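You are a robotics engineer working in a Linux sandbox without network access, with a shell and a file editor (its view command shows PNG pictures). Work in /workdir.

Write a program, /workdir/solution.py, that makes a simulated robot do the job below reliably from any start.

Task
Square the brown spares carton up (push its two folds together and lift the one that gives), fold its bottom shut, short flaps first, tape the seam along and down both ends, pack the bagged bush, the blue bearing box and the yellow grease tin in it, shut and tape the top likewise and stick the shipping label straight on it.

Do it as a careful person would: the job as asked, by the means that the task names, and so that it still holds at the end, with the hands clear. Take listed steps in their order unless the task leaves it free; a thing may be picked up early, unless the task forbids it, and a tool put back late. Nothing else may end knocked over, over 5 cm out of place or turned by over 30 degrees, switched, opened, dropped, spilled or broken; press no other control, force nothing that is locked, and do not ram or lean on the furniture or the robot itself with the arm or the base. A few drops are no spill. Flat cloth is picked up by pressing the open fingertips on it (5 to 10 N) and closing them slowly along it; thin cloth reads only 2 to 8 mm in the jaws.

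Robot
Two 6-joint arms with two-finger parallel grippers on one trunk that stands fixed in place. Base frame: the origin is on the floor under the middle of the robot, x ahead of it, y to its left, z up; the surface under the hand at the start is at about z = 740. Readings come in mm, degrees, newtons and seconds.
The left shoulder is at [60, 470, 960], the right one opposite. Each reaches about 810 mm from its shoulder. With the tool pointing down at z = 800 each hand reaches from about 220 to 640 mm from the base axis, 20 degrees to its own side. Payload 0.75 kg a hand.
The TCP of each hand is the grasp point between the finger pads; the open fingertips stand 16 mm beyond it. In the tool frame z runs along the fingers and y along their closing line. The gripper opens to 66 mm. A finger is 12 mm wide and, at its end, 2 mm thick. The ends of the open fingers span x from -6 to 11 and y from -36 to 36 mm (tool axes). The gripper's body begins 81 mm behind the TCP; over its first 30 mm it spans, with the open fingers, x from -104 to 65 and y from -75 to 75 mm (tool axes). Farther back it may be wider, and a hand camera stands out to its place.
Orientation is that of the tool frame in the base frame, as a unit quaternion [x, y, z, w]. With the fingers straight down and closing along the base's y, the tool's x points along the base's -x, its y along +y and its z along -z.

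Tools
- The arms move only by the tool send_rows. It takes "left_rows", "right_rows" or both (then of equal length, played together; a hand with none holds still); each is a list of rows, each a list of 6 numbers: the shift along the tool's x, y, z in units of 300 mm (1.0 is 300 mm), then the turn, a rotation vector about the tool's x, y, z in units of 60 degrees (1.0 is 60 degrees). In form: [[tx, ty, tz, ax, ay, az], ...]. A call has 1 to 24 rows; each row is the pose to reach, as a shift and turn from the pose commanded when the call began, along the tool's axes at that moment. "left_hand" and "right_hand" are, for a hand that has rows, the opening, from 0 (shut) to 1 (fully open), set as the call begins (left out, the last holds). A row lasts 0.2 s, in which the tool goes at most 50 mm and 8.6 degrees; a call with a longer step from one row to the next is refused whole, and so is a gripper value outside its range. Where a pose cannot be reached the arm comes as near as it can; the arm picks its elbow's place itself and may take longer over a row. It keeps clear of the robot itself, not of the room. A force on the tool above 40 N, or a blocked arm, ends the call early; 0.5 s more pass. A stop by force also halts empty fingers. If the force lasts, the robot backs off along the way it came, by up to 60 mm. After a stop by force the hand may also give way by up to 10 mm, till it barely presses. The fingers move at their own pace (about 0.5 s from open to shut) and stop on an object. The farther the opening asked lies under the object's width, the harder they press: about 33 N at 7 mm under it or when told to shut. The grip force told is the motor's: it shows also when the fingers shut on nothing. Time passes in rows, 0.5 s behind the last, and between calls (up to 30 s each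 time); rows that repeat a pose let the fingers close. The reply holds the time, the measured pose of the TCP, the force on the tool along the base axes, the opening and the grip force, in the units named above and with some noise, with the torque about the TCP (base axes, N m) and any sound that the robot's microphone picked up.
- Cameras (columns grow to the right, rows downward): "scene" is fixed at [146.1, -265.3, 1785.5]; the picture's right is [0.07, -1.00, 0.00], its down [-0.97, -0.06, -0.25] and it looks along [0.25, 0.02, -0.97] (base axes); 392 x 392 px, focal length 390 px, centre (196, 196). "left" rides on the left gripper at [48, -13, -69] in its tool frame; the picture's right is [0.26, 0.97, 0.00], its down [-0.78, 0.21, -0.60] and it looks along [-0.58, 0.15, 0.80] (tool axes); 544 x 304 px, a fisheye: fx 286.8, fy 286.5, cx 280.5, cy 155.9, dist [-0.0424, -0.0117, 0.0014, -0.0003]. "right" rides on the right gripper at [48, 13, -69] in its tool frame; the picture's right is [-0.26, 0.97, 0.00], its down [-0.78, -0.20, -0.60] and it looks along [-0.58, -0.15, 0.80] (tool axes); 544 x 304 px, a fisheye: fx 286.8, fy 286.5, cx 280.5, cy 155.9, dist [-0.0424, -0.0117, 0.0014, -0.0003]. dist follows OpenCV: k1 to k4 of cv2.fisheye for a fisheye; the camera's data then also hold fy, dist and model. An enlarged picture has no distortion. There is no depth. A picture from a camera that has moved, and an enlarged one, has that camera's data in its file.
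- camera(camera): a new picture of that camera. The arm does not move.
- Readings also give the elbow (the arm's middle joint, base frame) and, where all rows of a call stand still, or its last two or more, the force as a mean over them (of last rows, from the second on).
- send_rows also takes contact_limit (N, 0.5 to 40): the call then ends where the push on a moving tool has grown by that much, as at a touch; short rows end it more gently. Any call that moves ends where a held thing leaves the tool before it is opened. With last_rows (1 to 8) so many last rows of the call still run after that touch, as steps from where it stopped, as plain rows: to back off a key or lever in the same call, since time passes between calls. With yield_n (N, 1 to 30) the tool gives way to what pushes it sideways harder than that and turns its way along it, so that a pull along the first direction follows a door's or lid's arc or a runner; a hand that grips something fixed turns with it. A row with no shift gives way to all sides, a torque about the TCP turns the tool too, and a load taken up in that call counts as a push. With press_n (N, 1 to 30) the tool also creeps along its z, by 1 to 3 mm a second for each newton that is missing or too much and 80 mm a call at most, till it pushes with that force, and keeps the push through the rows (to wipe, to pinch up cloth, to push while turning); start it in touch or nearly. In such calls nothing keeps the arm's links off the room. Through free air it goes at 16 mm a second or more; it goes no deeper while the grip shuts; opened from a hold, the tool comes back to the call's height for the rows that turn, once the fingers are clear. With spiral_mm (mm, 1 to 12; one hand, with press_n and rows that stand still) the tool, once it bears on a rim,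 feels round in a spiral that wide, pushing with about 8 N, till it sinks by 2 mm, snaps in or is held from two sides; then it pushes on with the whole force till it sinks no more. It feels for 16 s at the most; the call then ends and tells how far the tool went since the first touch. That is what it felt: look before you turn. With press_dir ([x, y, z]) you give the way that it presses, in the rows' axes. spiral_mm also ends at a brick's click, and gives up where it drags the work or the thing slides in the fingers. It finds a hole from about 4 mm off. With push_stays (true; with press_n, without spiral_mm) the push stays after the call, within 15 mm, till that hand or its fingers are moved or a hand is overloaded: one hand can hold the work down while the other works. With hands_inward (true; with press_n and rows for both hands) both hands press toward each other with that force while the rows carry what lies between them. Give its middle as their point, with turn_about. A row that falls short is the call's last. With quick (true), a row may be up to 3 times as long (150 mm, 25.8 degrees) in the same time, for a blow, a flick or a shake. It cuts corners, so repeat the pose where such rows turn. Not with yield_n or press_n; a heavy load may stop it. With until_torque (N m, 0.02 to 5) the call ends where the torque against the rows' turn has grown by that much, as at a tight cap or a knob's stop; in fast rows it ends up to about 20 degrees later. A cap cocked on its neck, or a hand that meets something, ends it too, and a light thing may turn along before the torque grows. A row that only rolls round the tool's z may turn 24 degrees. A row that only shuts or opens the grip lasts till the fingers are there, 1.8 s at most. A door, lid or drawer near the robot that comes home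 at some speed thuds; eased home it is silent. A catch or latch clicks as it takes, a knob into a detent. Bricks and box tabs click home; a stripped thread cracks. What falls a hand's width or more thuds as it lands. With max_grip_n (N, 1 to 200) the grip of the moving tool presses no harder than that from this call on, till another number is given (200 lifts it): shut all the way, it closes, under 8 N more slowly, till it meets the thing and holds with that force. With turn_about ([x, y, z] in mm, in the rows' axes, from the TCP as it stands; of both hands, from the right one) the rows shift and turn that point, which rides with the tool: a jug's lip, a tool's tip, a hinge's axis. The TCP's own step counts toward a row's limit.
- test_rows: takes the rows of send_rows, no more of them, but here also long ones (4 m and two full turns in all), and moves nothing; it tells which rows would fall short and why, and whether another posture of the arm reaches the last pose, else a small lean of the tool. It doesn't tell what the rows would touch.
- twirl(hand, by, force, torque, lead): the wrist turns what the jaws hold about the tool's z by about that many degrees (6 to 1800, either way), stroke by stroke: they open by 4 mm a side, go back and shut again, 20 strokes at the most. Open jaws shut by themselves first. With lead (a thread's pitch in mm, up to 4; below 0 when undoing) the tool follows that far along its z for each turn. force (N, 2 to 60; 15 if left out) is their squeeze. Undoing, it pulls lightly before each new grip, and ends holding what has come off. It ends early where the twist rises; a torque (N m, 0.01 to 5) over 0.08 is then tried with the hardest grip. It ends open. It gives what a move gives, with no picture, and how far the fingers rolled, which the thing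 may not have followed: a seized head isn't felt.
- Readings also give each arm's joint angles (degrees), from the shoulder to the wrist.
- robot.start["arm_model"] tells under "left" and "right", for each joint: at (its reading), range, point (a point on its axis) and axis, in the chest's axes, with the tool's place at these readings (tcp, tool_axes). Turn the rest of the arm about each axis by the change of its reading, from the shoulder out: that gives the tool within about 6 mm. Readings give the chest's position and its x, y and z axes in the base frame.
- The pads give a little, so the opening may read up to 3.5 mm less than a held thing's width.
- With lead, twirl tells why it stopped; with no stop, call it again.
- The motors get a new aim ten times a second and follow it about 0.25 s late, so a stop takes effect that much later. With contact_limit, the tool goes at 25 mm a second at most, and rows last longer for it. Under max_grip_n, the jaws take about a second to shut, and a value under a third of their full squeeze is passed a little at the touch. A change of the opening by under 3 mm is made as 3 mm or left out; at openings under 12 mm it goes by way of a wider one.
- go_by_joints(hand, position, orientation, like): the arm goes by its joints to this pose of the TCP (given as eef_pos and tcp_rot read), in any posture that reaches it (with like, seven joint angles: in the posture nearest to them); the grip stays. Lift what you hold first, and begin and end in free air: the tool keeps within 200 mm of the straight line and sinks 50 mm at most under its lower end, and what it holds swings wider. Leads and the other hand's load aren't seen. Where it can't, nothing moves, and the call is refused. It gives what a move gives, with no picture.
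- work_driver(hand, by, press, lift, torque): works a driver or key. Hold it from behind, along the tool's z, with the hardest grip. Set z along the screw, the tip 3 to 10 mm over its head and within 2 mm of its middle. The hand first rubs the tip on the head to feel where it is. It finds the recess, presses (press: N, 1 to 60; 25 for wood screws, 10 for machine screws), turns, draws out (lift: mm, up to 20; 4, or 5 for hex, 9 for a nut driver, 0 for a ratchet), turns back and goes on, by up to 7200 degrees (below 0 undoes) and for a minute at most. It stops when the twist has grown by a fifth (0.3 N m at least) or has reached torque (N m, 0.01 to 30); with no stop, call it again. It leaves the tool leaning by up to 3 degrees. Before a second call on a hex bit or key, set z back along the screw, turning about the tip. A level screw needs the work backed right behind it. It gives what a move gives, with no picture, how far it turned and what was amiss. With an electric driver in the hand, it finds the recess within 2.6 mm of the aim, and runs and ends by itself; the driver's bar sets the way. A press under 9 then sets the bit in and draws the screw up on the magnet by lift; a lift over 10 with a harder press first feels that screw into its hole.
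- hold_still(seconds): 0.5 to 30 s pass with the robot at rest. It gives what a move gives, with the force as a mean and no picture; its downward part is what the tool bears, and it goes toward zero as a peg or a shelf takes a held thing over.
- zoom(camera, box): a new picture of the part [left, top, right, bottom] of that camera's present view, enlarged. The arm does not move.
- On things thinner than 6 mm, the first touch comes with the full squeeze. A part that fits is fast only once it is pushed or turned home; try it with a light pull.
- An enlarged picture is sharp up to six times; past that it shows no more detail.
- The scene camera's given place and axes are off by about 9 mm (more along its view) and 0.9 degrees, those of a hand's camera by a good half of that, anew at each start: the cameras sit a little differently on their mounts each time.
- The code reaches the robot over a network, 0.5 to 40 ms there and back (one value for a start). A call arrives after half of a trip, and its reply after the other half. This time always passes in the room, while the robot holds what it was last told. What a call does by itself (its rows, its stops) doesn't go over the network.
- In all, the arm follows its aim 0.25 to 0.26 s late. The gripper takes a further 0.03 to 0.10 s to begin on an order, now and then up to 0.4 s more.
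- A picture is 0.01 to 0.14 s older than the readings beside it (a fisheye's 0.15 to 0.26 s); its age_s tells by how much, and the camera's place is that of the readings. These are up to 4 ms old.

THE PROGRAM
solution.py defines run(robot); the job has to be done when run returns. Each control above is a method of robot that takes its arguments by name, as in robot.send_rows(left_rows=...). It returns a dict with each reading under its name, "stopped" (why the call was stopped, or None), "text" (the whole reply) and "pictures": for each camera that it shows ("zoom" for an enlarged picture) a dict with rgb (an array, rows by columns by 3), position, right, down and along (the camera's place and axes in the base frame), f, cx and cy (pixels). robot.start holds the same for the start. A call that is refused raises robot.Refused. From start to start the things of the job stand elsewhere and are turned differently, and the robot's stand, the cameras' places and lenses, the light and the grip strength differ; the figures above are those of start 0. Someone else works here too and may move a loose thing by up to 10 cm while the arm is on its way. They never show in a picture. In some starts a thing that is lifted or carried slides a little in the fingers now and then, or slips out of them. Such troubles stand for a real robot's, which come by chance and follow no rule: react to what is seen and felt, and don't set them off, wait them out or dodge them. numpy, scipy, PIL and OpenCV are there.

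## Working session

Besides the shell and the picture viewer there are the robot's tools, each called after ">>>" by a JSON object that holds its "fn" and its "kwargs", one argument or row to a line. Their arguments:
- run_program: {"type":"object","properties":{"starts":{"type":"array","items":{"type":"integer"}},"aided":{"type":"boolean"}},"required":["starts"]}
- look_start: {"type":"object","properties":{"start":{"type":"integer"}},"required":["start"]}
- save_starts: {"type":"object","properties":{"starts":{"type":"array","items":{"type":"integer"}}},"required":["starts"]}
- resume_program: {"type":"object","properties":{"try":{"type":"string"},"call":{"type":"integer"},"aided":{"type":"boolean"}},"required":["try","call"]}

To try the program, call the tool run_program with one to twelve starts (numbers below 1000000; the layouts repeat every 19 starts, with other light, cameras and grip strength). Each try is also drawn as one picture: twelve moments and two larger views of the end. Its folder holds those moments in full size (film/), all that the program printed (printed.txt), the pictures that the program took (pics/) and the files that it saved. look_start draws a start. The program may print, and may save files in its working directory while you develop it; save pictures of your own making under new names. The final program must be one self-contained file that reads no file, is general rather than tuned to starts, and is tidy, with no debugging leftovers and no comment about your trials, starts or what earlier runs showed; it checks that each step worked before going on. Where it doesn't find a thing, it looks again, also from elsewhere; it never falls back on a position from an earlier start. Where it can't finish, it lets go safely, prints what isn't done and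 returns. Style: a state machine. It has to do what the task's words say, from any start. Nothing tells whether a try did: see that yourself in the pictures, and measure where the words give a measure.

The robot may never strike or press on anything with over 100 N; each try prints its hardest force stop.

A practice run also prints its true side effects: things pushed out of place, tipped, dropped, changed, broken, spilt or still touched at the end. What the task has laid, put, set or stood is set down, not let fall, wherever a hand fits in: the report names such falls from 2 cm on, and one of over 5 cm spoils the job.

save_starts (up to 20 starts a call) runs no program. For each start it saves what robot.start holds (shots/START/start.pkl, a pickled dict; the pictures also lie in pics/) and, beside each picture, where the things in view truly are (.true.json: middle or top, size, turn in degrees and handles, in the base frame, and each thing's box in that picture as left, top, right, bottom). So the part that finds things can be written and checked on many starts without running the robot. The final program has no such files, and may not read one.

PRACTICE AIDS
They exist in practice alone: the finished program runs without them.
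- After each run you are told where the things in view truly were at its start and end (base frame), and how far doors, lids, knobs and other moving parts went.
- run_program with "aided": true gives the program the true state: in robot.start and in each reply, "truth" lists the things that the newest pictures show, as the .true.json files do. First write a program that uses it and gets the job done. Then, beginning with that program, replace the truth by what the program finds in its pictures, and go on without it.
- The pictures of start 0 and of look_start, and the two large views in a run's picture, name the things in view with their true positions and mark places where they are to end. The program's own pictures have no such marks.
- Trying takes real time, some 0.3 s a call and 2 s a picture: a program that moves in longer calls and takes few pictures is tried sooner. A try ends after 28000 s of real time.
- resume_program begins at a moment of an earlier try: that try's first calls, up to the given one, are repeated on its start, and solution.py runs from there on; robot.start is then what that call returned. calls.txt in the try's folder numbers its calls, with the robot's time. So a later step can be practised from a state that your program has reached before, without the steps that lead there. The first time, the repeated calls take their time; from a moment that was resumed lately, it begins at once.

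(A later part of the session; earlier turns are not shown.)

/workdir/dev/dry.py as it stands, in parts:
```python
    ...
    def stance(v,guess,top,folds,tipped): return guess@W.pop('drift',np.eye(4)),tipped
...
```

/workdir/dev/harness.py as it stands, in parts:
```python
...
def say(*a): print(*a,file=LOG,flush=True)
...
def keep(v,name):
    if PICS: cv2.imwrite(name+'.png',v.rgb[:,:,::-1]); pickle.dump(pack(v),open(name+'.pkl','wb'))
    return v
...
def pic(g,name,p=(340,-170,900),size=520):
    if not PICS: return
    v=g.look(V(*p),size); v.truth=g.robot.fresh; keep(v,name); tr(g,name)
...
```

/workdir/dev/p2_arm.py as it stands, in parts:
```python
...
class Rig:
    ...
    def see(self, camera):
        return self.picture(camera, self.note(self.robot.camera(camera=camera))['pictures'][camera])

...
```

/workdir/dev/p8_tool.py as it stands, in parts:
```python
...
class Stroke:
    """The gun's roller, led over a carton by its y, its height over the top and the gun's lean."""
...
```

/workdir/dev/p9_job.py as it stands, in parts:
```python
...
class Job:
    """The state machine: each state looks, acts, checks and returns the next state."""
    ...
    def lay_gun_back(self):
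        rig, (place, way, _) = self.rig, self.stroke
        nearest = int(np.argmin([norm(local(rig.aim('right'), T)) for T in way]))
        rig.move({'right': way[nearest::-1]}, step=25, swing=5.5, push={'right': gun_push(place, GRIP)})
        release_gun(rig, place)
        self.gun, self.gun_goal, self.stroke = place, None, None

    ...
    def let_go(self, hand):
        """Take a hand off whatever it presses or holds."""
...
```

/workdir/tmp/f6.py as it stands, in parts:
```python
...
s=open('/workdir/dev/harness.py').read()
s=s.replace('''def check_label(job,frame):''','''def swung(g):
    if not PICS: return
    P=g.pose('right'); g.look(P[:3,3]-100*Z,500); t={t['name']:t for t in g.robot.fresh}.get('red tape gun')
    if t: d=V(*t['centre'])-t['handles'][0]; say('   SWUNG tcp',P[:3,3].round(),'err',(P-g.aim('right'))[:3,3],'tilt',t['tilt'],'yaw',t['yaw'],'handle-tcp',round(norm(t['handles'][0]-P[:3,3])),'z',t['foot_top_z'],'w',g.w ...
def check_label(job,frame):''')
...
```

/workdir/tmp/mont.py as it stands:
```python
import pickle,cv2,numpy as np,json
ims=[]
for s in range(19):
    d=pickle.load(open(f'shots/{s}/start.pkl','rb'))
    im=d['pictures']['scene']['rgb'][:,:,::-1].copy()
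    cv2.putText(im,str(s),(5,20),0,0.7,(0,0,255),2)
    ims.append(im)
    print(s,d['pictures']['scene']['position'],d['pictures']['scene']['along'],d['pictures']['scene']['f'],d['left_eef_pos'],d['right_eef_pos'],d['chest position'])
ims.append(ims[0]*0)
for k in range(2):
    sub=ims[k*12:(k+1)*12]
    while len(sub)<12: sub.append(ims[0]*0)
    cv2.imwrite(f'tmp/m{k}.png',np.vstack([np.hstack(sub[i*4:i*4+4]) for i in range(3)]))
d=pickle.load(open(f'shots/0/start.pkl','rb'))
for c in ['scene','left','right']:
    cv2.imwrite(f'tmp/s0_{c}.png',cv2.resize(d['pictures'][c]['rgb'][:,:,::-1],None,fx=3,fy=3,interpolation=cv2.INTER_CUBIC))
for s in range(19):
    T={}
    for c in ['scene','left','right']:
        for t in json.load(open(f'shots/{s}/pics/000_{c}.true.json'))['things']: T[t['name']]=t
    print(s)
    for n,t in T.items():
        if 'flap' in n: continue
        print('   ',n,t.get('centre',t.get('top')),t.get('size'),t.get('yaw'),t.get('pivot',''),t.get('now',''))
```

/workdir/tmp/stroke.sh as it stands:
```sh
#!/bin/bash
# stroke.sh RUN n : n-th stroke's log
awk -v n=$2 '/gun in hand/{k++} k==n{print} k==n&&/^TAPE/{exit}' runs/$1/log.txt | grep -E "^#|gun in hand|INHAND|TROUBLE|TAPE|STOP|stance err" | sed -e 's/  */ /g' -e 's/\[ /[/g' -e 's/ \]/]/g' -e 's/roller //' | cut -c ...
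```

```bash
cd /workdir; cat dev/mk.sh; cat dev/harness.py 2>/dev/null | head -150; ls dev; cat dev/mont.py
```

```text
#!/bin/bash
# mk.sh ['python lines'] [checkpoint.pkl ...]
cd /workdir; cat dev/p[0-9]_*.py dev/harness.py > solution.py
X="$1"; shift
echo "CK=[" >> solution.py; for f in "$@"; do echo "'$(base64 -w0 $f)'," >> solution.py; done; echo "]" >> solution.py
python3 dev/cache.py >> solution.py; if [ -f "$X" ]; then cat "$X"; else echo "$X"; fi >> solution.py; python3 -m py_compile solution.py

# ================= DEV HARNESS
import pickle, base64, traceback, time
np.set_printoptions(precision=1, suppress=True, linewidth=250)
LOG=open('log.txt','w')
def say(*a): print(*a,file=LOG,flush=True)
class Spy:
    def __init__(s,robot,n=0): s.r=robot; s.n=n; s.start=robot.start; s.Refused=robot.Refused; s.truth={t['name']:t for t in robot.start.get('truth') or []}; s.fresh=[]; s.t=0
    def __getattr__(s,k):
        f=getattr(s.r,k)
        def call(**kw):
            s.n+=1
            r=f(**kw); s.t=r.get('t',s.t); s.text=r.get('text')
            if r.get('truth'): s.fresh=r['truth']; s.truth.update({t['name']:t for t in r['truth']})
            if r.get('stopped'): say('  STOP #%d'%s.n,r['stopped'][:160])
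            for key in r:
                if 'sound' in key and r[key]: say('  SOUND #%d'%s.n,r[key])
            return r
        return call
def pack(o):
    if type(o).__name__=='method': return ('@m',o.__name__)
    if type(o).__name__ in('Arm','View','Rig','Job'): return ('@',type(o).__name__,pack(o.__dict__))
    if type(o) is dict: return {k:pack(v) for k,v in o.items() if k not in('robot','image','masks')}
    return o
Arm.failed=[]
def unpack(o):
    if isinstance(o,tuple) and len(o)==3 and isinstance(o[0],str) and o[0]=='@':
        x=globals()[o[1]].__new__(globals()[o[1]]); x.__dict__.update(unpack(o[2])); return x
    if type(o) is dict: return {k:unpack(v) for k,v in o.items()}
    return o
def save(job,name):
    g=job.rig; job.t=g.robot.t; p=pack(job); p[2]['rig'][2]['scene_given']=dict(g.scene_given,rgb=None)
    pickle.dump((g.robot.n,p,name),open('ck_%03d_%s.pkl'%(g.robot.n,name),'wb'))
def begin(robot):
    global Rig
    real=Rig
    if CK: Rig=lambda robot: None
    job=Job(Spy(robot)); state='survey'; Rig=real
    if CK:
        sig=lambda r: V(*r['left_eef_pos'],*r['right_eef_pos'],*r['left_joint angles'],*r['right_joint angles'],*V(*r['left_force']),*V(*r['right_force']))
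        here=sig(robot.start)
        n,p,state=min((pickle.loads(base64.b64decode(c)) for c in CK),key=lambda c:norm(sig(c[1][2]['rig'][2]['reading'])-here)+1000*(abs(c[1][2].get('t',robot.start['t'])-robot.start['t'])>3))
        fresh=job.__dict__; job=unpack(p); old='tipped' not in job.__dict__; job.__dict__={**fresh,**job.__dict__}
        if isinstance(job.then,tuple): job.then=getattr(job,job.then[1])
        if old:
            job.tipped=0 if job.stance is not None else -90; job.top=TALL if job.top>150 else LOW; job.slide=job.plan and job.plan[1]
        g=job.rig; far=norm(sig(g.reading)-here); g.robot=Spy(robot,n); g.note(robot.start); say('resumed',state,n,round(far,1))
    elif CACHE:
        g=job.rig; here=V(*robot.start['left_eef_pos'],*robot.start['right_eef_pos'])
        for sig,S,arms,sm,place in pickle.loads(base64.b64decode(KNOWN)):
            if norm(sig-here)<1:
                for h in HANDS: g.arm[h].offset,g.arm[h].mount,g.arm[h].base=arms[h]
                g.scene_mount=sm; job.calibrated=True
    return job,state
def show(g,tag='',hands=HANDS):
    for h in hands:
        P,A=g.pose(h),g.aim(h)
        say(f'#{g.robot.n} {tag} {h[0]} p',P[:3,3].round().astype(int),'e',P[:3,3]-A[:3,3],'F',g.force(h).round().astype(int),'w',g.width(h),'q',g.arm[h].read.round().astype(int))
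def keep(v,name):
    if PICS: cv2.imwrite(name+'.png',v.rgb[:,:,::-1]); pickle.dump(pack(v),open(name+'.pkl','wb'))
    return v
def tr(g,tag=''):
    out=[]
    for t in sorted(g.robot.fresh,key=lambda t:t['name']):
        n=t['name'].replace('brown spares ','').replace('carton ','')
        if 'now' in t and abs(t['now'])>2.5: out.append(''.join(w[0] for w in n.split())+f"={t['now']:.0f}")
        elif n in('carton',) or 'tape' in n: out.append(f"{n[-6:]}@{V(*t['centre']).astype(int)} y{t.get('yaw')} t{t.get('tilt')}")
    if out: say('   TRUTH',tag,' '.join(out))
def pic(g,name,p=(340,-170,900),size=520):
    if not PICS: return
    v=g.look(V(*p),size); v.truth=g.robot.fresh; keep(v,name); tr(g,name)
def walls(g): pass
def check_stance(job):
    g=job.rig; t={t['name']:t for t in g.robot.fresh}.get('brown spares carton')
    if t:
        S=level(*t['centre'][:2],TABLE,t['yaw']+90)@shift(86.85*(1 if job.top>150 else -1))
        say('   stance err',local(S,job.stance)[[0,1,5]]); tr(g)
def check_item(job,name):
    t={t['name']:t for t in job.rig.robot.fresh}.get(name); P=job.items[name]
    say('   ITEM',name[:6],P[:2,3].round(),*(['err',P[:2,3]-t['centre'][:2],round(wrap(heading(P)-t['yaw'],90))*(name==BOX),'z',t['foot_top_z'],'tilt',t['tilt']] if t else []))
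def check_gun(job):
    t={t['name']:t for t in job.rig.robot.fresh}.get('red tape gun')
    if t and not lies_flat(job.gun): return say('   GUN fallen',job.gun[:2,3].round(),round(heading(job.gun)),job.gun[2,:3],'true tilt',t['tilt'],'handle err',apply(job.gun,V(-131.4,-27,0))-t['handles'][0])
    say('   GUN',job.gun[:2,3].round(),round(heading(job.gun)),*(['err',local(level(*t['centre'],t['yaw'])@shift(38,10),job.gun)[[0,1,5]]] if t else []))
def swung(g):
    if not PICS: return
    P=g.pose('right'); g.look(P[:3,3]-100*Z,500); t={t['name']:t for t in g.robot.fresh}.get('red tape gun')
    if t: d=V(*t['centre'])-t['handles'][0]; say('   SWUNG tcp',P[:3,3].round(),'err',(P-g.aim('right'))[:3,3],'tilt',t['tilt'],'yaw',t['yaw'],'handle-tcp',round(norm(t['handles'][0]-P[:3,3])),'z',t['foot_top_z'],'w',g.width('right'),'F',g.force('right'))
def check_label(job,frame):
    t={t['name']:t for t in job.rig.robot.fresh}.get('shipping label')
    if t: say('   LABEL true',apply(inv(frame),t['centre']),round(wrap(t['yaw']-heading(frame),90)),t['tilt'],t['foot_top_z'])
def inhand(g,H):
    if not PICS: return
    G=g.pose('right')@inv(H); g.look(G[:3,3],400)
    for t in g.robot.fresh:
        if 'gun' in t['name']:
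            a=apply(inv(G),V(*t['centre']))-V(-38,-10,0); b=apply(inv(G),V(*t['handles'][0]))-V(-131.4,-27,0)
            say('   INHAND mid',a,'handle',b,'roller~',a+(a-b)*1.5,'w',g.width('right'),g.reading['right_grasp_force'])
STOP_AT=None; CACHE=True; PICS=True
def run(robot):
    job,name=begin(robot); state=getattr(job,name); g=job.rig
    every=Counter()
    while state and job.visits[state.__name__]<VISITS:
        job.visits[state.__name__]+=1
        save(job,state.__name__); say('==',state.__name__,'#%d'%g.robot.n,'t',round(g.robot.t))
        if STOP_AT and STOP_AT(job,state.__name__): break
        try: state=state()
        except Trouble as trouble:
            every[state.__name__]+=1
            say('TROUBLE',state.__name__,trouble,'|',' < '.join('%s:%d'%(f.name,f.lineno) for f in traceback.extract_tb(trouble.__traceback__)[:0:-1]))
            try: state=job.recover(state,trouble)
            except Exception: say(traceback.format_exc()); print('EXC'); break
        except Exception: say(traceback.format_exc()); print('EXC'); break
        if state and state.__name__=='survey' and job.calibrated:
            pickle.dump((V(*robot.start['left_eef_pos'],*robot.start['right_eef_pos']),{h:(a.offset,a.mount,a.base) for h,a in g.arm.items()},g.scene_mount,job.place),open('cal.pkl','wb'))
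    STOP_AT or job.clear_hands()
    left=[step for step in STEPS if step not in job.done]; say('END t',round(g.robot.t),'calls',g.robot.n,left,dict(every))
    print('Not done: '+'; '.join(left) if left else 'Done.')
_see,_look=Rig.see,Rig.look
def _keep(g,v,tag):
    if PICS and hasattr(g.robot,'fresh'): v.truth=g.robot.fresh; keep(v,'v%03d%s'%(g.robot.n,tag))
    return v
Rig.see=lambda g,c: _keep(g,_see(g,c),c[0])
Rig.look=lambda g,p,s: _keep(g,_look(g,p,s),'z')
base.py
cache.py
dry.py
drypatch.py
e1.py
e10.py
e11.py
e12.py
e13.py
e14.py
e15.py
e16.py
e17.py
e18.py
e19.py
e2.py
e20.py
e21.py
e22.py
e23.py
e24.py
e25.py
e26.py
e3.py
e4.py
e5.py
e6.py
e7.py
e8.py
e9.py
first.py
harness.py
lay.py
layouts.pkl
layouts.py
lg.sh
lib.py
mk.sh
mont.py
old
p1_geo.py
p2_arm.py
p3_see.py
p4_plan.py
p5_cal.py
p6_find.py
p7_act.py
p8_tool.py
p9_job.py
rep.sh
stscan.py
t1.py
t10.py
t11.py
t2.py
t3.py
t4.py
t5.py
t6.py
t7.py
t8.py
t9.py
vis.py
import sys,cv2,numpy as np,glob,os
# usage: mont.py run cols width names...
key=sorted(os.listdir('/workdir/runs'))[-1][:3] if sys.argv[1]=='last' else sys.argv[1]
runs=sorted(glob.glob('/workdir/runs/'+key)) or sorted(glob.glob('/workdir/runs/'+key+'*'))
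cols=int(sys.argv[2]); W=int(sys.argv[3])
fs=[]
for run in runs:
    for n in sys.argv[4:]: fs+=sorted(glob.glob(run+'/'+n+'.png'),key=lambda f:[int(t) if t.isdigit() else t for t in __import__('re').split(r'(\d+)',f)])
ims=[]
for f in fs:
    im=cv2.imread(f); im=cv2.resize(im,(W,int(im.shape[0]*W/im.shape[1])),interpolation=cv2.INTER_CUBIC if W>im.shape[1] else cv2.INTER_AREA)
    cv2.putText(im,(f.split('start')[-1].split('/')[0]+':' if len(runs)>1 else '')+os.path.basename(f)[:-4],(4,16),0,0.55,(255,0,255),2); ims.append(im)
rows=[]
for i in range(0,len(ims),cols):
    r=ims[i:i+cols]; H=max(x.shape[0] for x in r)
    r=[np.vstack([x,np.zeros((H-x.shape[0],W,3),np.uint8)]) for x in r]
    while len(r)<cols: r.append(np.zeros((H,W,3),np.uint8))
    rows.append(np.hstack(r))
cv2.imwrite('/workdir/tmp/a.png',np.vstack(rows)); print(run,len(fs))
```

```bash
cd /workdir; cat > tmp/x6.py <<'EOF'
_go=Stroke.go
def go(s,points,force=(0,0),step=4):
    _go(s,points,force,step)
    y,z,lean=points[-1]
    if (y,lean) in((10,18),(90,22)) or lean==0 and y<-150:
        pic(s.rig,'p%d'%s.rig.robot.n,s.stance[:3,3]+Z*s.top,330)
        keep(s.rig.see('right'),'r%d'%s.rig.robot.n); keep(s.rig.see('left'),'l%d'%s.rig.robot.n)
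        say([t for t in s.rig.robot.fresh if 'tape' in t['name']])
Stroke.go=go
STOP_AT=lambda job,name: name=='return_gun'
EOF
dev/mk.sh tmp/x6.py runs/098_start34/ck_226_tape.pkl
```

```text
(no output)
```

>>> {"fn": "resume_program", "kwargs": {
  "try": "098_start34",
  "call": 226,
  "aided": true
}}

```text
start 34: the program ran to its end; ended at 464 s after 47 calls; force stops 0; side effects: spares carton back bottom is still touched; spares gun is still touched; picture: runs/099_start34/film.png
truly, at the start (base frame, mm): brown spares carton middle [320.0, -45.0, 742.0], turned -90.0 degrees; bagged bush middle [311.0, 337.0, 760.0], turned 94.0 degrees; brown spares carton inside top [275.0, -45.0, 828.0], turned -90.0 degrees; blue bearing box middle [373.0, 262.0, 751.0], turned -104.0 degrees; yellow grease tin middle [337.0, 143.0, 755.0], turned -172.0 degrees; shipping label middle [450.0, 180.0, 815.0], turned -90.0 degrees; brown spares carton left wall middle [320.0, -10.0, 749.0], turned to 2.0 degrees (shut 90.0, open 0.0); brown spares carton left top flap middle [410.0, -10.0, 749.0], turned to 0.0 degrees (shut 90.0, open 0.0); label feeder middle [476.0, 180.0, 777.0], turned -90.0 degrees; brown spares carton front top flap middle [414.0, -45.0, 742.0], turned to 0.0 degrees (shut 90.0, open 0.0); brown spares carton left bottom flap middle [230.0, -10.0, 749.0], turned to 0.0 degrees (shut 90.0, open 0.0); brown spares carton front bottom flap middle [226.0, -45.0, 742.0], turned to 0.0 degrees (shut 90.0, open 0.0); brown spares carton back wall middle [320.0, -215.0, 752.0], turned to 178.0 degrees (shut 90.0, open 0.0); brown spares carton back top flap middle [414.0, -215.0, 752.0], turned to 0.0 degrees (shut 90.0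, open 0.0); brown spares carton back bottom flap middle [226.0, -215.0, 752.0], turned to 0.0 degrees (shut 90.0, open 0.0); carton leaflet middle [709.0, -150.0, 873.0], turned -90.0 degrees
truly, at the end (base frame, mm): brown spares carton middle [295.0, -228.0, 876.0], turned -57.0 degrees; bagged bush middle [311.0, 337.0, 760.0], turned 94.0 degrees; brown spares carton inside top [367.0, -180.0, 921.0], turned -57.0 degrees; blue bearing box middle [373.0, 262.0, 751.0], turned -104.0 degrees; yellow grease tin middle [255.0, 242.0, 755.0], turned 143.0 degrees; shipping label middle [450.0, 180.0, 815.0], turned -90.0 degrees; red tape gun middle [505.0, -384.0, 1112.0], turned 47.0 degrees; brown spares carton left bottom flap middle [324.0, -118.0, 923.0], turned to 90.3 degrees (shut 90.0, open 0.0); brown spares carton left wall middle [302.0, -81.0, 876.0], turned to 87.9 degrees (shut 90.0, open 0.0); brown spares carton back bottom flap middle [407.0, -162.0, 927.0], turned to 90.3 degrees (shut 90.0, open 0.0); brown spares carton back wall middle [443.0, -138.0, 876.0], turned to 92.1 degrees (shut 90.0, open 0.0); brown spares carton front bottom flap middle [331.0, -204.0, 927.0], turned to 90.2 degrees (shut 90.0, open 0.0); brown spares carton left top flap middle [302.0, -82.0, 786.0], turned to 0.9 degrees (shut 90.0, open 0.0); brown spares carton right bottom flap middle [413.0, -248.0, 922.0], turned to 91.4 degrees (shut 90.0, open 0.0); brown spares carton back top flap middle [442.0, -138.0, 783.0], turned to 0.9 degrees (shut 90.0, open 0.0); brown spares carton right wall middle [436.0, -285.0, 876.0], turned to 87.9 degrees (shut 90.0, open 0.0)
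truly, parts that move: brown spares carton left wall turns from 90 (shut) to 0 (open) degrees: 2 at the start, 2 to 135 on the way, 87.9 at the end; brown spares carton left top flap turns from 90 (shut) to 0 (open) degrees: 0 at the start, 0 to 6.4 on the way, 0.9 at the end; brown spares carton front top flap turns from 90 (shut) to 0 (open) degrees: 0 at the start, -0.9 to 2.1 on the way, 0.9 at the end; brown spares carton left bottom flap turns from 90 (shut) to 0 (open) degrees: 0 at the start, 0 to 172 on the way, 90.3 at the end; brown spares carton front bottom flap turns from 90 (shut) to 0 (open) degrees: 0 at the start, 0 to 90.3 on the way, 90.2 at the end; brown spares carton back wall turns from 90 (shut) to 0 (open) degrees: 178 at the start, 45 to 178 on the way, 92.1 at the end; brown spares carton back top flap turns from 90 (shut) to 0 (open) degrees: 0 at the start, -3.2 to 2.8 on the way, 0.9 at the end; brown spares carton back bottom flap turns from 90 (shut) to 0 (open) degrees: 0 at the start, 0 to 90.3 on the way, 90.3 at the end
Not done: shut and tape its bottom; pack the bagged bush; pack the blue bearing box; pack the yellow grease tin; shut and tape its top; stick the label on
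```

```bash
cd /workdir; ls runs/099_start34; python3 dev/mont.py 099 3 520 'p2*' 'r2*' 'l2*'; grep -E "^\[" runs/099_start34/log.txt | cut -c1-400
```

```text
calls.txt
ck_226_tape.pkl
ck_273_return_gun.pkl
film
film.png
l247.pkl
l247.png
l256.pkl
l256.png
l273.pkl
l273.png
log.txt
p244.pkl
p244.png
p253.pkl
p253.png
p270.pkl
p270.png
pics
printed.txt
r246.pkl
r246.png
r255.pkl
r255.png
r272.pkl
r272.png
solution.py
v228r.pkl
v228r.png
v229z.pkl
v229z.png
v245z.pkl
v245z.png
v246r.pkl
v246r.png
v247l.pkl
v247l.png
v254z.pkl
v254z.png
v255r.pkl
v255r.png
v256l.pkl
v256l.png
v271z.pkl
v271z.png
v272r.pkl
v272r.png
v273l.pkl
v273l.png
/workdir/runs/099_start34 9
[{'name': 'red tape gun', 'centre': [372.0, -185.0, 1091.0], 'size': [307.0, 125.0, 58.0], 'yaw': -47.0, 'tilt': 93, 'foot_top_z': [924.0, 1258.0], 'handles': [[342.0, -149.0, 1174.0]]}]
[{'name': 'red tape gun', 'centre': [322.0, -109.0, 1091.0], 'size': [307.0, 125.0, 58.0], 'yaw': -49.0, 'tilt': 93, 'foot_top_z': [924.0, 1257.0], 'handles': [[290.0, -68.0, 1170.0]]}]
[{'name': 'red tape gun', 'centre': [505.0, -384.0, 1112.0], 'size': [307.0, 125.0, 58.0], 'yaw': 47.0, 'tilt': 99, 'foot_top_z': [954.0, 1270.0], 'handles': [[486.0, -381.0, 1205.0]]}]
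```

View /workdir/tmp/a.png

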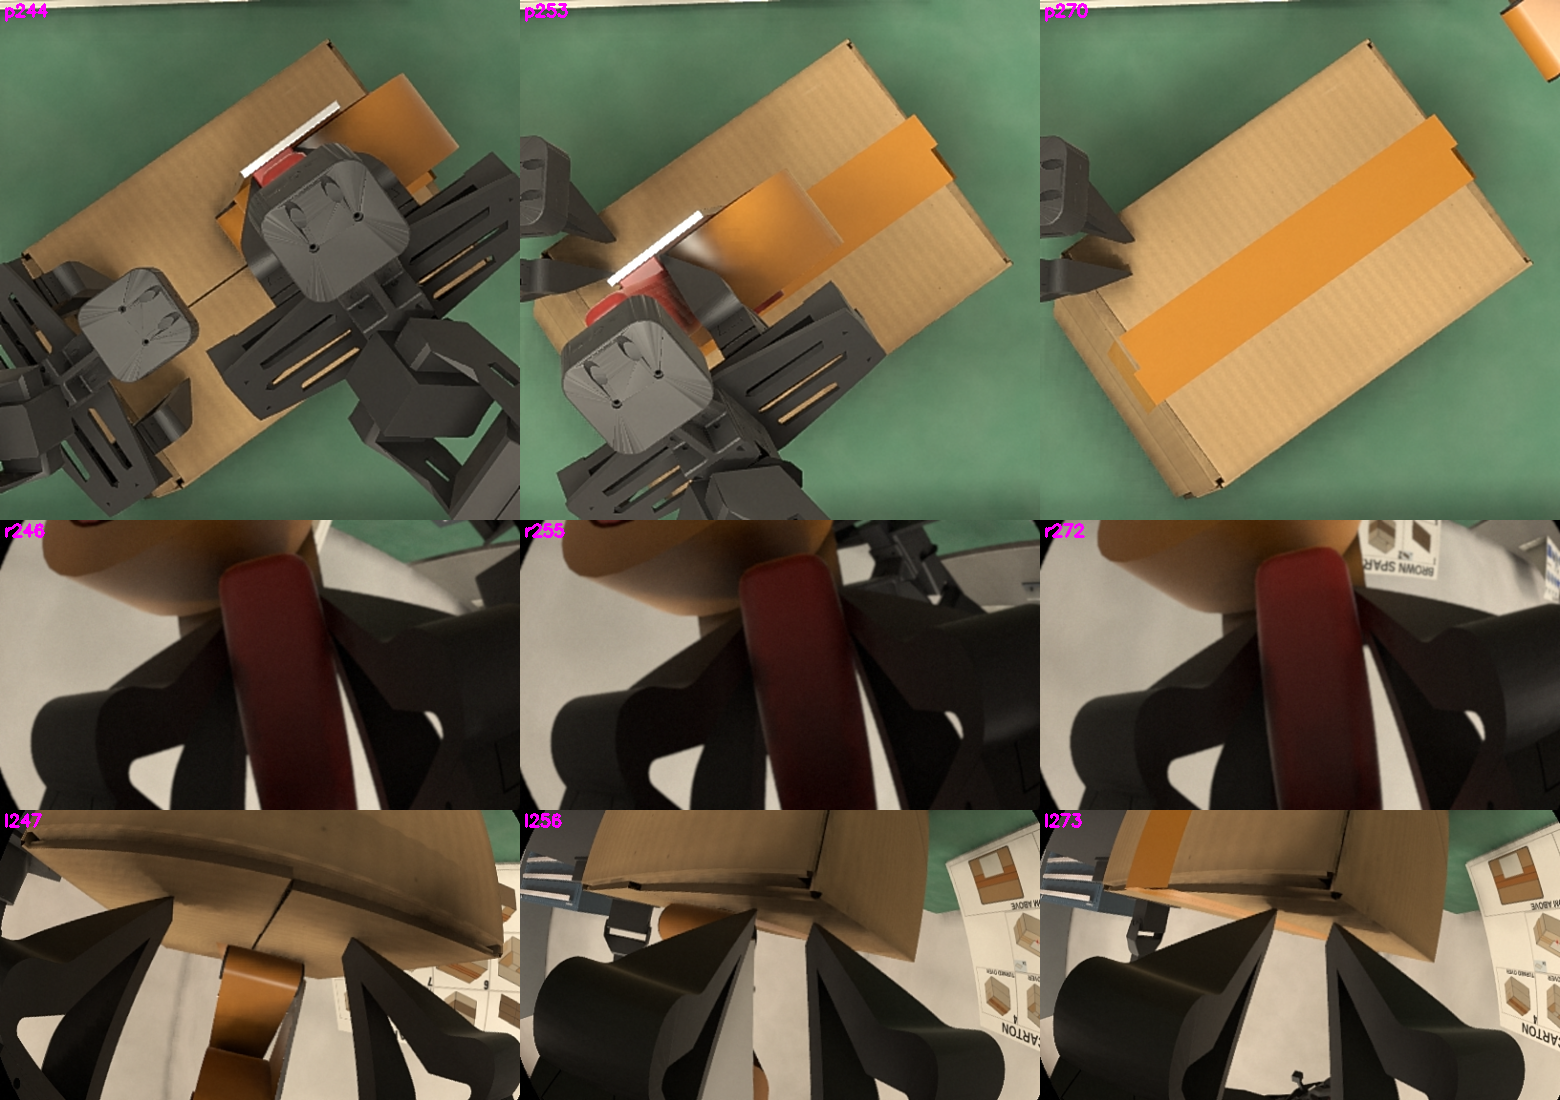

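```bash
cd /workdir; tmp/stroke.sh 099_start34 1 | cut -c1-100; ls runs/098_start34/ | grep -E "^(v2[6-9]|seam|wall)" | grep png | tr '\n' ' '; sed -n 255,285p runs/098_start34/calls.txt | cut -c1-200
```

```text
 gun in hand: [-0.9 -1.4 -11.5] [1.1 -1.5 0.7 0.6 3.9 0.4]
 INHAND mid [3.2 4.1 1.6] handle [3.5 3.8 0.6] roller~ [2.7 4.5 3.] w 21.9 21.5
# 231 [-165.7 -57. -50.] [0. 0.] [1.7 -164.7 -55.4] w 21.9 felt 0.0 L [2. 94. 205.]
# 232 [-141.7 -57. -50.] [0. 0.] [1.5 -139.8 -57.4] w 21.9 felt -0.4 L [2. 94. 205.]
# 233 [-135.7 -57. -50.] [6. 0.] [0.5 -132.1 -56.] w 21.9 felt 3.8 L [2. 94. 205.]
# 234 [-135.7 -57. -50.] [7.9 0.] [1.1 -131.8 -54.4] w 21.9 felt 4.9 L [2. 94. 205.]
# 235 [-135.7 -40. -50.] [7.9 0.] [-0.2 -125.1 -38.] w 23.0 felt 5.0 L [2. 94. 205.]
# 236 [-135.7 -23. -50.] [7.9 0.] [-0.6 -124. -20.] w 23.0 felt 5.2 L [2. 94. 205.]
# 237 [-135.7 -7. -50.] [7.9 0.] [0.4 -123.8 -3.1] w 23.2 felt 3.9 L [2. 94. 205.]
# 240 [-104.2 19. 10.] [0. 0.] [4.2 -102. 23.2] w 21.9 felt 0.1 L [2. 94. 205.]
# 241 [-104.2 14. 10.] [1. -9.] [-0.7 -101. 13.5] w 21.9 felt 0.7 L [2. 94. 205.]
# 242 [-75. 13.5 14.] [0. -9.] [-2.1 -76.2 12.3] w 21.9 felt 1.2 L [2. 94. 205.]
# 243 [-30. 12.3 17.] [0. -9.] [0.6 -33.9 10.6] w 21.9 felt 1.9 L [2. 94. 205.]
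# 244 [10. 10.6 18.] [0. -9.] [1.1 5.9 10.6] w 21.9 felt -2.2 L [2. 94. 205.]
# 252 [50. 10.4 20.] [0. -9.] [1. 45.7 9.6] w 21.9 felt -2.9 L [70. 95. 205.]
# 253 [90. 9.6 22.] [0. -9.] [0.7 85.2 8.7] w 21.9 felt -3.8 L [70. 95. 205.]
# 257 [128.8 8.7 22.] [0. -9.] [0.7 124.5 9.1] w 21.9 felt -3.3 L [71. 95. 205.]
# 258 [128.8 14. 26.] [0. 0.] [1.6 131.1 15.4] w 21.9 felt 0.1 L [71. 95. 204.]
# 260 [143.5 -17. 71.] [0. 0.] [0.2 144.5 -13.4] w 21.9 felt -0.8 L [71. 95. 205.]
# 261 [135.5 -17. 71.] [-6. 0.] [-0.6 135.7 -16.6] w 22.7 felt 3.6 L [71. 95. 205.]
# 262 [135.5 -17. 71.] [-8.1 0.] [1.1 131.8 -16.9] w 23.0 felt 4.0 L [71. 95. 205.]
# 263 [135.5 -31. 71.] [-8.1 0.] [1.5 127.1 -24.9] w 23.2 felt 3.4 L [71. 95. 205.]
# 264 [135.5 -45. 71.] [-8.1 0.] [1.4 126.3 -37.7] w 23.2 felt 3.5 L [71. 95. 205.]
# 265 [135.5 -57. 71.] [-8.1 0.] [1.4 126.3 -49.7] w 23.2 felt 3.9 L [71. 95. 205.]
# 267 [145.4 -52. 22.] [-3. 0.] [2.8 136.9 -48.2] w 23.2 felt 0.2 L [71. 96. 204.]
# 268 [163.4 -52. 45.] [0. 0.] [-0.1 165.7 -49.6] w 23.2 felt -0.3 L [71. 96. 204.]
# 269 [169.4 50. 30.] [0. 0.] [1.3 170.2 49.9] w 23.2 felt -0.1 L [71. 96. 204.]
# 270 [-190.7 45. 0.] [0. 0.] [4.3 -189.4 46.2] w 22.4 felt 0.1 L [71. 96. 204.]
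seam1078.png seam1177.png seam280.png seam378.png seam479.png seam754.png seam853.png seam950.png v279z.png v280z.png v283l.png v286r.png v289z.png v292r.png v294z.png wall1081.png wall1084.png wall1180.png wall1183.png wall283.png wall286.png wall381.png wall384.png wall482.png wall485.png wall757.png wall760.png wall856.png wall859.png wall953.png wall956.png 255 436.9 s send_rows
256 437.8 s send_rows
257 439.4 s send_rows
258 440.9 s send_rows
259 442.2 s send_rows
260 447.7 s send_rows
261 451.2 s send_rows
262 455.4 s send_rows
263 459.5 s send_rows
264 463.9 s send_rows
265 469.6 s send_rows
266 474.9 s send_rows
267 478.1 s send_rows
268 481.5 s send_rows
269 482.8 s send_rows
270 484.0 s send_rows
271 485.1 s send_rows
272 486.2 s send_rows
273 487.0 s send_rows
274 489.7 s send_rows
275 490.8 s send_rows
276 492.6 s send_rows
277 494.3 s go_by_joints
278 497.1 s go_by_joints
279 497.1 s zoom
280 499.1 s zoom
281 501.3 s go_by_joints
282 502.6 s send_rows
283 502.6 s camera
284 504.8 s go_by_joints
285 505.9 s send_rows
```

```bash
cd /workdir; cat > tmp/x7.py <<'EOF'
_rg=Job.return_gun
def return_gun(s):
    g=s.rig
    pic(g,'p1',s.stance[:3,3]+Z*s.top,330); keep(g.see('left'),'p2')
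    s.lay_gun_back()
    pic(g,'p3',s.stance[:3,3]+Z*s.top,330)
    s.let_go('left')
    pic(g,'p4',s.stance[:3,3]+Z*s.top,330)
    return s.check_tape
Job.return_gun=return_gun
STOP_AT=lambda job,name: name in('ready_gun','turn_over')
EOF
dev/mk.sh tmp/x7.py runs/098_start34/ck_264_return_gun.pkl
```

```text
(no output)
```

>>> {"fn": "resume_program", "kwargs": {
  "try": "098_start34",
  "call": 264,
  "aided": true
}}

```text
start 34: the program ran to its end; ended at 504 s after 26 calls; force stops 0; side effects: none; picture: runs/100_start34/film.png
truly, at the start (base frame, mm): brown spares carton middle [320.0, -45.0, 742.0], turned -90.0 degrees; bagged bush middle [311.0, 337.0, 760.0], turned 94.0 degrees; brown spares carton inside top [275.0, -45.0, 828.0], turned -90.0 degrees; blue bearing box middle [373.0, 262.0, 751.0], turned -104.0 degrees; yellow grease tin middle [337.0, 143.0, 755.0], turned -172.0 degrees; shipping label middle [450.0, 180.0, 815.0], turned -90.0 degrees; brown spares carton left wall middle [320.0, -10.0, 749.0], turned to 2.0 degrees (shut 90.0, open 0.0); brown spares carton left top flap middle [410.0, -10.0, 749.0], turned to 0.0 degrees (shut 90.0, open 0.0); label feeder middle [476.0, 180.0, 777.0], turned -90.0 degrees; brown spares carton front top flap middle [414.0, -45.0, 742.0], turned to 0.0 degrees (shut 90.0, open 0.0); brown spares carton left bottom flap middle [230.0, -10.0, 749.0], turned to 0.0 degrees (shut 90.0, open 0.0); brown spares carton front bottom flap middle [226.0, -45.0, 742.0], turned to 0.0 degrees (shut 90.0, open 0.0); brown spares carton back wall middle [320.0, -215.0, 752.0], turned to 178.0 degrees (shut 90.0, open 0.0); brown spares carton back top flap middle [414.0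, -215.0, 752.0], turned to 0.0 degrees (shut 90.0, open 0.0); brown spares carton back bottom flap middle [226.0, -215.0, 752.0], turned to 0.0 degrees (shut 90.0, open 0.0); carton leaflet middle [709.0, -150.0, 873.0], turned -90.0 degrees
truly, at the end (base frame, mm): brown spares carton middle [295.0, -228.0, 876.0], turned -57.0 degrees; bagged bush middle [311.0, 337.0, 760.0], turned 94.0 degrees; brown spares carton inside top [367.0, -181.0, 921.0], turned -57.0 degrees; blue bearing box middle [373.0, 262.0, 751.0], turned -104.0 degrees; yellow grease tin middle [255.0, 242.0, 755.0], turned 143.0 degrees; shipping label middle [450.0, 180.0, 815.0], turned -90.0 degrees; brown spares carton right wall middle [436.0, -285.0, 876.0], turned to 87.9 degrees (shut 90.0, open 0.0); brown spares carton left wall middle [302.0, -81.0, 876.0], turned to 87.9 degrees (shut 90.0, open 0.0); brown spares carton left bottom flap middle [324.0, -118.0, 923.0], turned to 90.3 degrees (shut 90.0, open 0.0); brown spares carton right bottom flap middle [413.0, -248.0, 922.0], turned to 91.4 degrees (shut 90.0, open 0.0); brown spares carton right top flap middle [436.0, -285.0, 787.0], turned to 0.0 degrees (shut 90.0, open 0.0); red tape gun middle [415.0, -578.0, 769.0], turned 9.0 degrees; brown spares carton front bottom flap middle [331.0, -205.0, 927.0], turned to 90.1 degrees (shut 90.0, open 0.0); brown spares carton left top flap middle [302.0, -82.0, 787.0], turned to 0.9 degrees (shut 90.0, open 0.0); brown spares carton back bottom flap middle [407.0, -162.0, 927.0], turned to 90.3 degrees (shut 90.0, open 0.0); brown spares carton back wall middle [443.0, -138.0, 876.0], turned to 92.1 degrees (shut 90.0, open 0.0)
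truly, parts that move: brown spares carton left wall turns from 90 (shut) to 0 (open) degrees: 2 at the start, 2 to 87.9 on the way, 87.9 at the end; brown spares carton left top flap turns from 90 (shut) to 0 (open) degrees: 0 at the start, 0 to 1 on the way, 0.9 at the end; brown spares carton front top flap turns from 90 (shut) to 0 (open) degrees: 0 at the start, 0 to 0.9 on the way, 0.9 at the end; brown spares carton left bottom flap turns from 90 (shut) to 0 (open) degrees: 0 at the start, 0 to 90.3 on the way, 90.3 at the end; brown spares carton front bottom flap turns from 90 (shut) to 0 (open) degrees: 0 at the start, 0 to 90.3 on the way, 90.1 at the end; brown spares carton back wall turns from 90 (shut) to 0 (open) degrees: 178 at the start, 92.1 to 178 on the way, 92.1 at the end; brown spares carton back top flap turns from 90 (shut) to 0 (open) degrees: 0 at the start, 0 to 0.8 on the way, 0.8 at the end; brown spares carton back bottom flap turns from 90 (shut) to 0 (open) degrees: 0 at the start, 0 to 90.3 on the way, 90.3 at the end
Not done: pack the bagged bush; pack the blue bearing box; pack the yellow grease tin; shut and tape its top; stick the label on
```

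```bash
cd /workdir; python3 dev/mont.py 100 4 400 'p?' 'wall*'; grep -E "TAPE|TRUTH|resumed" runs/100_start34/log.txt | cut -c1-200
```

```text
/workdir/runs/100_start34 6
resumed return_gun 264 1.8
   TRUTH p1 carton@[ 295 -228  876] y-57.0 t90 bbf=90 bw=92 fbf=90 lbf=90 lw=88 rbf=91 rw=88 pe gun@[ 504 -387 1111] y49.0 t97
   TRUTH p3 carton@[ 295 -228  876] y-57.0 t90 bbf=90 bw=92 fbf=90 lbf=90 lw=88 rbf=91 rw=88 pe gun@[ 415 -578  769] y9.0 t0
   TRUTH p4 carton@[ 295 -228  876] y-57.0 t90 bbf=90 bw=92 fbf=90 lbf=90 lw=88 rbf=91 rw=88 pe gun@[ 415 -578  769] y9.0 t0
   TRUTH  carton@[ 295 -228  876] y-57.0 t90 pe gun@[ 415 -578  769] y9.0 t0
TAPE [100. 100. 100.]
```

View /workdir/tmp/a.png

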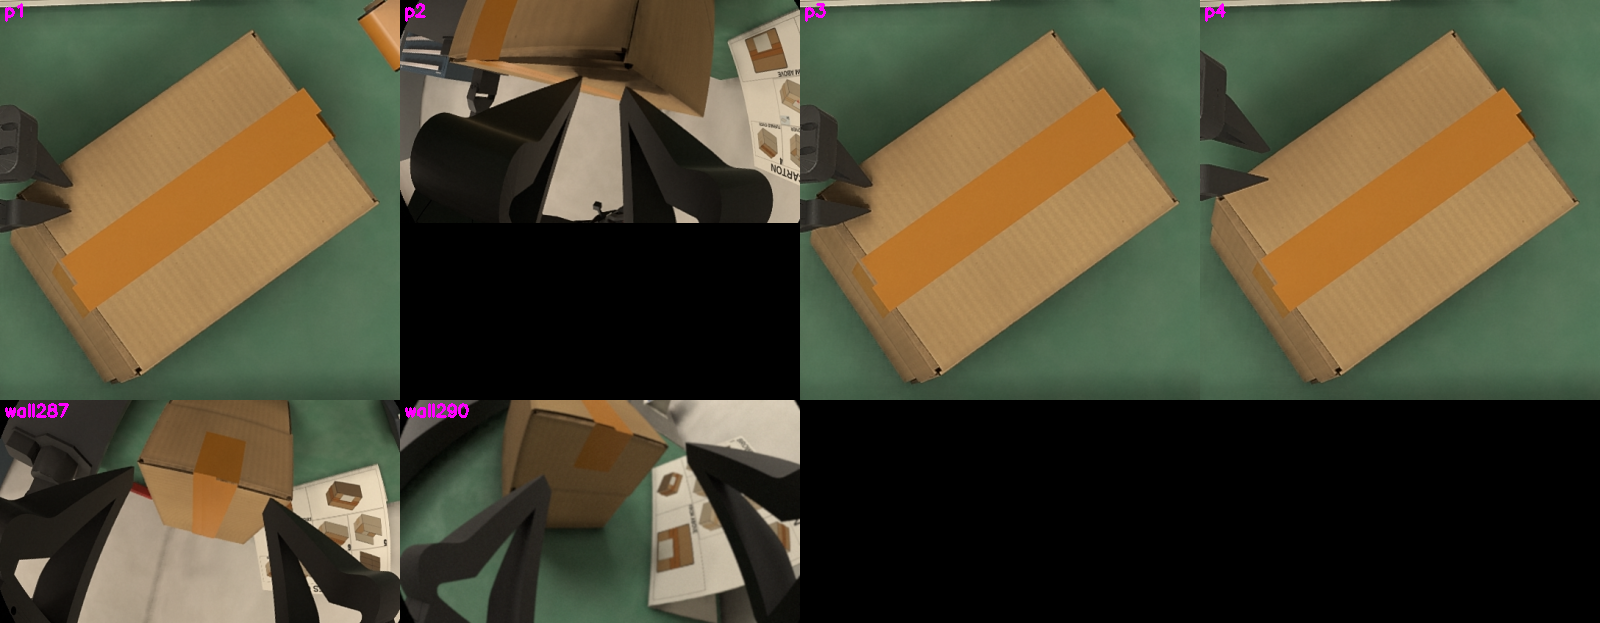

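```bash
cd /workdir; cat > tmp/t12.py <<'EOF'
import re,glob
for f in sorted(glob.glob('runs/09[48]_start*/log.txt')):
    last=None; before=None; out=[]
    for l in open(f):
        if 'TRUTH' in l and ' lw=' in l or 'TRUTH' in l and ' rw=' in l:
            last=' '.join(w for w in l.split() if '=' in w)
        if 'gun in hand' in l: before=last
        if l.startswith('TAPE'): print(f.split('/')[1],l.strip()[5:].ljust(20),'|',before,'|',last if '34' in f else '')
EOF
python3 tmp/t12.py | cut -c1-190
```

```text
094_start1 [100. 100. 100.]     | bbf=90 bw=92 fbf=90 lbf=90 lw=88 rbf=91 rw=88 | 
094_start1 [100.   0. 100.]     | btf=90 bw=92 fbf=90 ftf=90 ltf=90 lw=88 rbf=90 rtf=90 rw=88 | 
094_start1 [100. 100. 100.]     | btf=90 bw=92 ftf=90 ltf=90 lw=88 rbf=90 rtf=90 rw=88 | 
094_start135 [6.8 0.  0. ]        | bbf=90 bw=92 fbf=90 lbf=90 lw=88 rbf=90 rw=88 | 
094_start135 [100. 100. 100.]     | bbf=90 bw=91 fbf=90 lbf=90 lw=89 rbf=90 rw=89 | 
094_start135 [100.  100.    9.1]  | bbf=90 btf=90 bw=91 fbf=90 ftf=90 lbf=90 ltf=90 lw=89 rbf=90 rtf=90 | 
094_start135 [100. 100. 100.]     | bbf=90 btf=90 bw=91 fbf=90 ftf=90 lbf=90 ltf=90 lw=89 rbf=90 rtf=90 | 
094_start26 [100. 100. 100.]     | bbf=90 bw=91 fbf=90 lbf=90 lw=89 rbf=90 rw=89 | 
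094_start26 [  8.5   0.  100. ]  | bbf=90 btf=90 bw=91 fbf=90 ftf=90 lbf=90 ltf=91 lw=89 rbf=90 rtf=90 | 
094_start26 [100. 100. 100.]     | bbf=90 btf=90 bw=91 fbf=90 ftf=90 lbf=90 ltf=90 lw=89 rbf=90 rtf=90 | 
094_start29 [3.4 0.  0. ]        | bbf=22 bw=91 fbf=90 lbf=91 ltf=7 lw=89 rbf=90 rw=89 | 
094_start29 [100. 100. 100.]     | bbf=90 bw=92 fbf=90 lbf=91 ltf=7 lw=88 rbf=90 rw=88 | 
094_start29 [ 10.2   0.  100. ]  | btf=90 bw=92 ftf=90 ltf=90 lw=88 rtf=91 rw=88 | 
094_start29 [ 10.2   0.  100. ]  | btf=90 bw=92 ftf=90 ltf=90 lw=88 rtf=91 rw=88 | 
094_start29 [ 10.2   0.  100. ]  | btf=90 bw=92 ftf=90 ltf=90 lw=88 rtf=91 rw=88 | 
094_start31 [100. 100. 100.]     | bbf=90 bw=92 fbf=90 lbf=90 lw=88 rbf=91 rw=88 | 
094_start34 [100. 100. 100.]     | bbf=90 bw=92 fbf=90 lbf=90 lw=88 rbf=92 rw=88 | bbf=90 bw=92 fbf=90 lbf=90 lw=88 rbf=92 rw=88
094_start34 [100.    0.    9.1]  | bbf=90 btf=90 bw=92 fbf=90 ftf=90 lbf=90 ltf=91 lw=88 rtf=91 rw=88 | bbf=90 btf=90 bw=92 fbf=90 ftf=90 lbf=90 ltf=91 lw=88 rtf=91 rw=88
094_start34 [100.    0.   18.2]  | bbf=90 btf=90 bw=92 fbf=90 ftf=90 lbf=90 ltf=91 lw=88 rtf=90 rw=88 | bbf=90 btf=90 bw=92 fbf=90 ftf=90 lbf=90 ltf=91 lw=88 rtf=90 rw=88
094_start34 [100.  100.   27.3]  | bbf=90 btf=90 bw=92 fbf=90 ftf=90 lbf=90 ltf=91 lw=88 rtf=90 rw=88 | bbf=90 btf=90 bw=92 fbf=90 ftf=90 lbf=90 ltf=91 lw=88 rtf=90 rw=88
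094_start37 [100. 100. 100.]     | bbf=90 bw=92 fbf=90 lbf=90 lw=88 rbf=90 rw=88 | 
094_start37 [100.  100.   90.9]  | btf=90 bw=92 fbf=90 ftf=90 lbf=90 ltf=90 lw=88 rbf=90 rtf=90 rw=88 | 
094_start8 [100. 100. 100.]     | bbf=90 bw=92 fbf=90 lbf=90 lw=88 rbf=91 rw=88 | 
094_start8 [  8.5   0.  100. ]  | bbf=90 btf=90 bw=92 fbf=90 ftf=90 lbf=90 ltf=90 lw=88 rbf=90 rtf=90 rw=88 | 
094_start8 [100. 100. 100.]     | btf=90 bw=92 fbf=90 ftf=90 ltf=90 lw=88 rbf=90 rtf=90 rw=88 | 
098_start34 [0. 0. 0.]           | bbf=90 bw=92 fbf=90 lbf=90 lw=88 rbf=90 rw=88 | bbf=90 bw=92 fbf=90 lbf=90 lw=88 rbf=90 rw=88
098_start34 [ 0.  54.5 72.7]     | bbf=90 bw=90 fbf=90 lbf=90 lw=90 rbf=90 rw=90 | bbf=90 bw=90 fbf=90 lbf=90 lw=90 rbf=90 rw=90
098_start34 [100. 100. 100.]     | bbf=90 bw=91 fbf=90 lbf=90 lw=89 rbf=90 rw=89 | bbf=90 bw=91 fbf=90 lbf=90 lw=89 rbf=90 rw=89
098_start34 [ 0.   0.  18.2]     | bbf=90 btf=90 bw=91 fbf=90 ftf=89 lbf=90 ltf=91 lw=89 rtf=92 rw=89 | bbf=90 btf=90 bw=91 fbf=90 ftf=89 lbf=90 ltf=91 lw=89 rtf=92 rw=89
098_start34 [ 0.  54.5 63.6]     | bbf=90 btf=90 bw=91 fbf=90 ftf=90 lbf=90 ltf=91 lw=89 rtf=92 rw=89 | bbf=90 btf=90 bw=91 fbf=90 ftf=90 lbf=90 ltf=91 lw=89 rtf=92 rw=89
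098_start34 [ 0.  54.5 63.6]     | bbf=90 btf=90 bw=91 fbf=90 ftf=90 lbf=90 ltf=91 lw=89 rtf=92 rw=89 | bbf=90 btf=90 bw=91 fbf=90 ftf=90 lbf=90 ltf=91 lw=89 rtf=92 rw=89
098_start34 [  0.   54.5 100. ]  | bbf=90 btf=90 bw=91 fbf=90 ftf=90 lbf=90 ltf=91 lw=89 rtf=92 rw=89 | bbf=90 btf=90 bw=91 fbf=90 ftf=90 lbf=90 ltf=91 lw=89 rtf=92 rw=89
098_start34 [  0. 100. 100.]     | bbf=90 btf=90 bw=91 fbf=90 ftf=90 lbf=90 ltf=91 lw=89 rtf=92 rw=89 | bbf=90 btf=90 bw=91 fbf=90 ftf=90 lbf=90 ltf=91 lw=89 rtf=92 rw=89
098_start38 [100. 100. 100.]     | bbf=89 bw=92 fbf=90 lbf=90 lw=88 rbf=90 rw=88 | 
098_start38 [1.7 0.  0. ]        | bbf=90 btf=90 bw=92 fbf=90 ftf=88 lbf=90 ltf=90 lw=88 rtf=90 rw=88 | 
098_start38 [100. 100. 100.]     | bbf=90 btf=90 bw=92 fbf=90 ftf=90 lbf=90 ltf=90 lw=88 rtf=90 rw=88 | 
098_start41 [100. 100. 100.]     | bbf=90 bw=92 fbf=90 lbf=90 lw=88 rbf=92 rw=88 | 
098_start41 [100. 100. 100.]     | bbf=90 btf=90 bw=92 fbf=90 ftf=90 lbf=90 ltf=91 lw=88 rbf=90 rtf=91 | 
098_start42 [100. 100. 100.]     | bbf=90 bw=92 fbf=90 lbf=90 lw=88 rbf=90 rw=88 | 
098_start42 [100.   90.9 100. ]  | bbf=90 btf=90 bw=92 fbf=90 ftf=90 lbf=90 ltf=90 lw=88 rtf=91 rw=88 | 
098_start44 [100. 100. 100.]     | bbf=90 bw=92 fbf=90 lbf=90 lw=88 rbf=91 rw=88 | 
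098_start44 [100. 100. 100.]     | bbf=90 btf=90 bw=92 fbf=90 ftf=88 lbf=90 ltf=90 lw=88 rtf=90 rw=88 | 
098_start47 [100. 100. 100.]     | bbf=90 bw=92 fbf=90 lbf=90 lw=88 rbf=90 rw=88 | 
098_start47 [100. 100. 100.]     | bbf=90 btf=90 bw=92 fbf=90 ftf=90 lbf=90 ltf=90 lw=88 rtf=92 rw=88 | 
098_start50 [100. 100. 100.]     | bbf=90 btf=3 bw=92 fbf=90 ftf=3 lbf=90 lw=88 rbf=90 rw=88 | 
098_start52 [100. 100. 100.]     | bbf=90 bw=92 fbf=90 lbf=91 lw=88 rbf=90 rw=88 | 
098_start52 [100.   90.9 100. ]  | bbf=90 btf=90 bw=92 fbf=90 ftf=89 lbf=90 ltf=92 lw=88 rtf=90 rw=88 | 
098_start55 [100. 100. 100.]     | bbf=90 bw=92 fbf=90 lbf=90 lw=88 rbf=90 rw=88 | 
```

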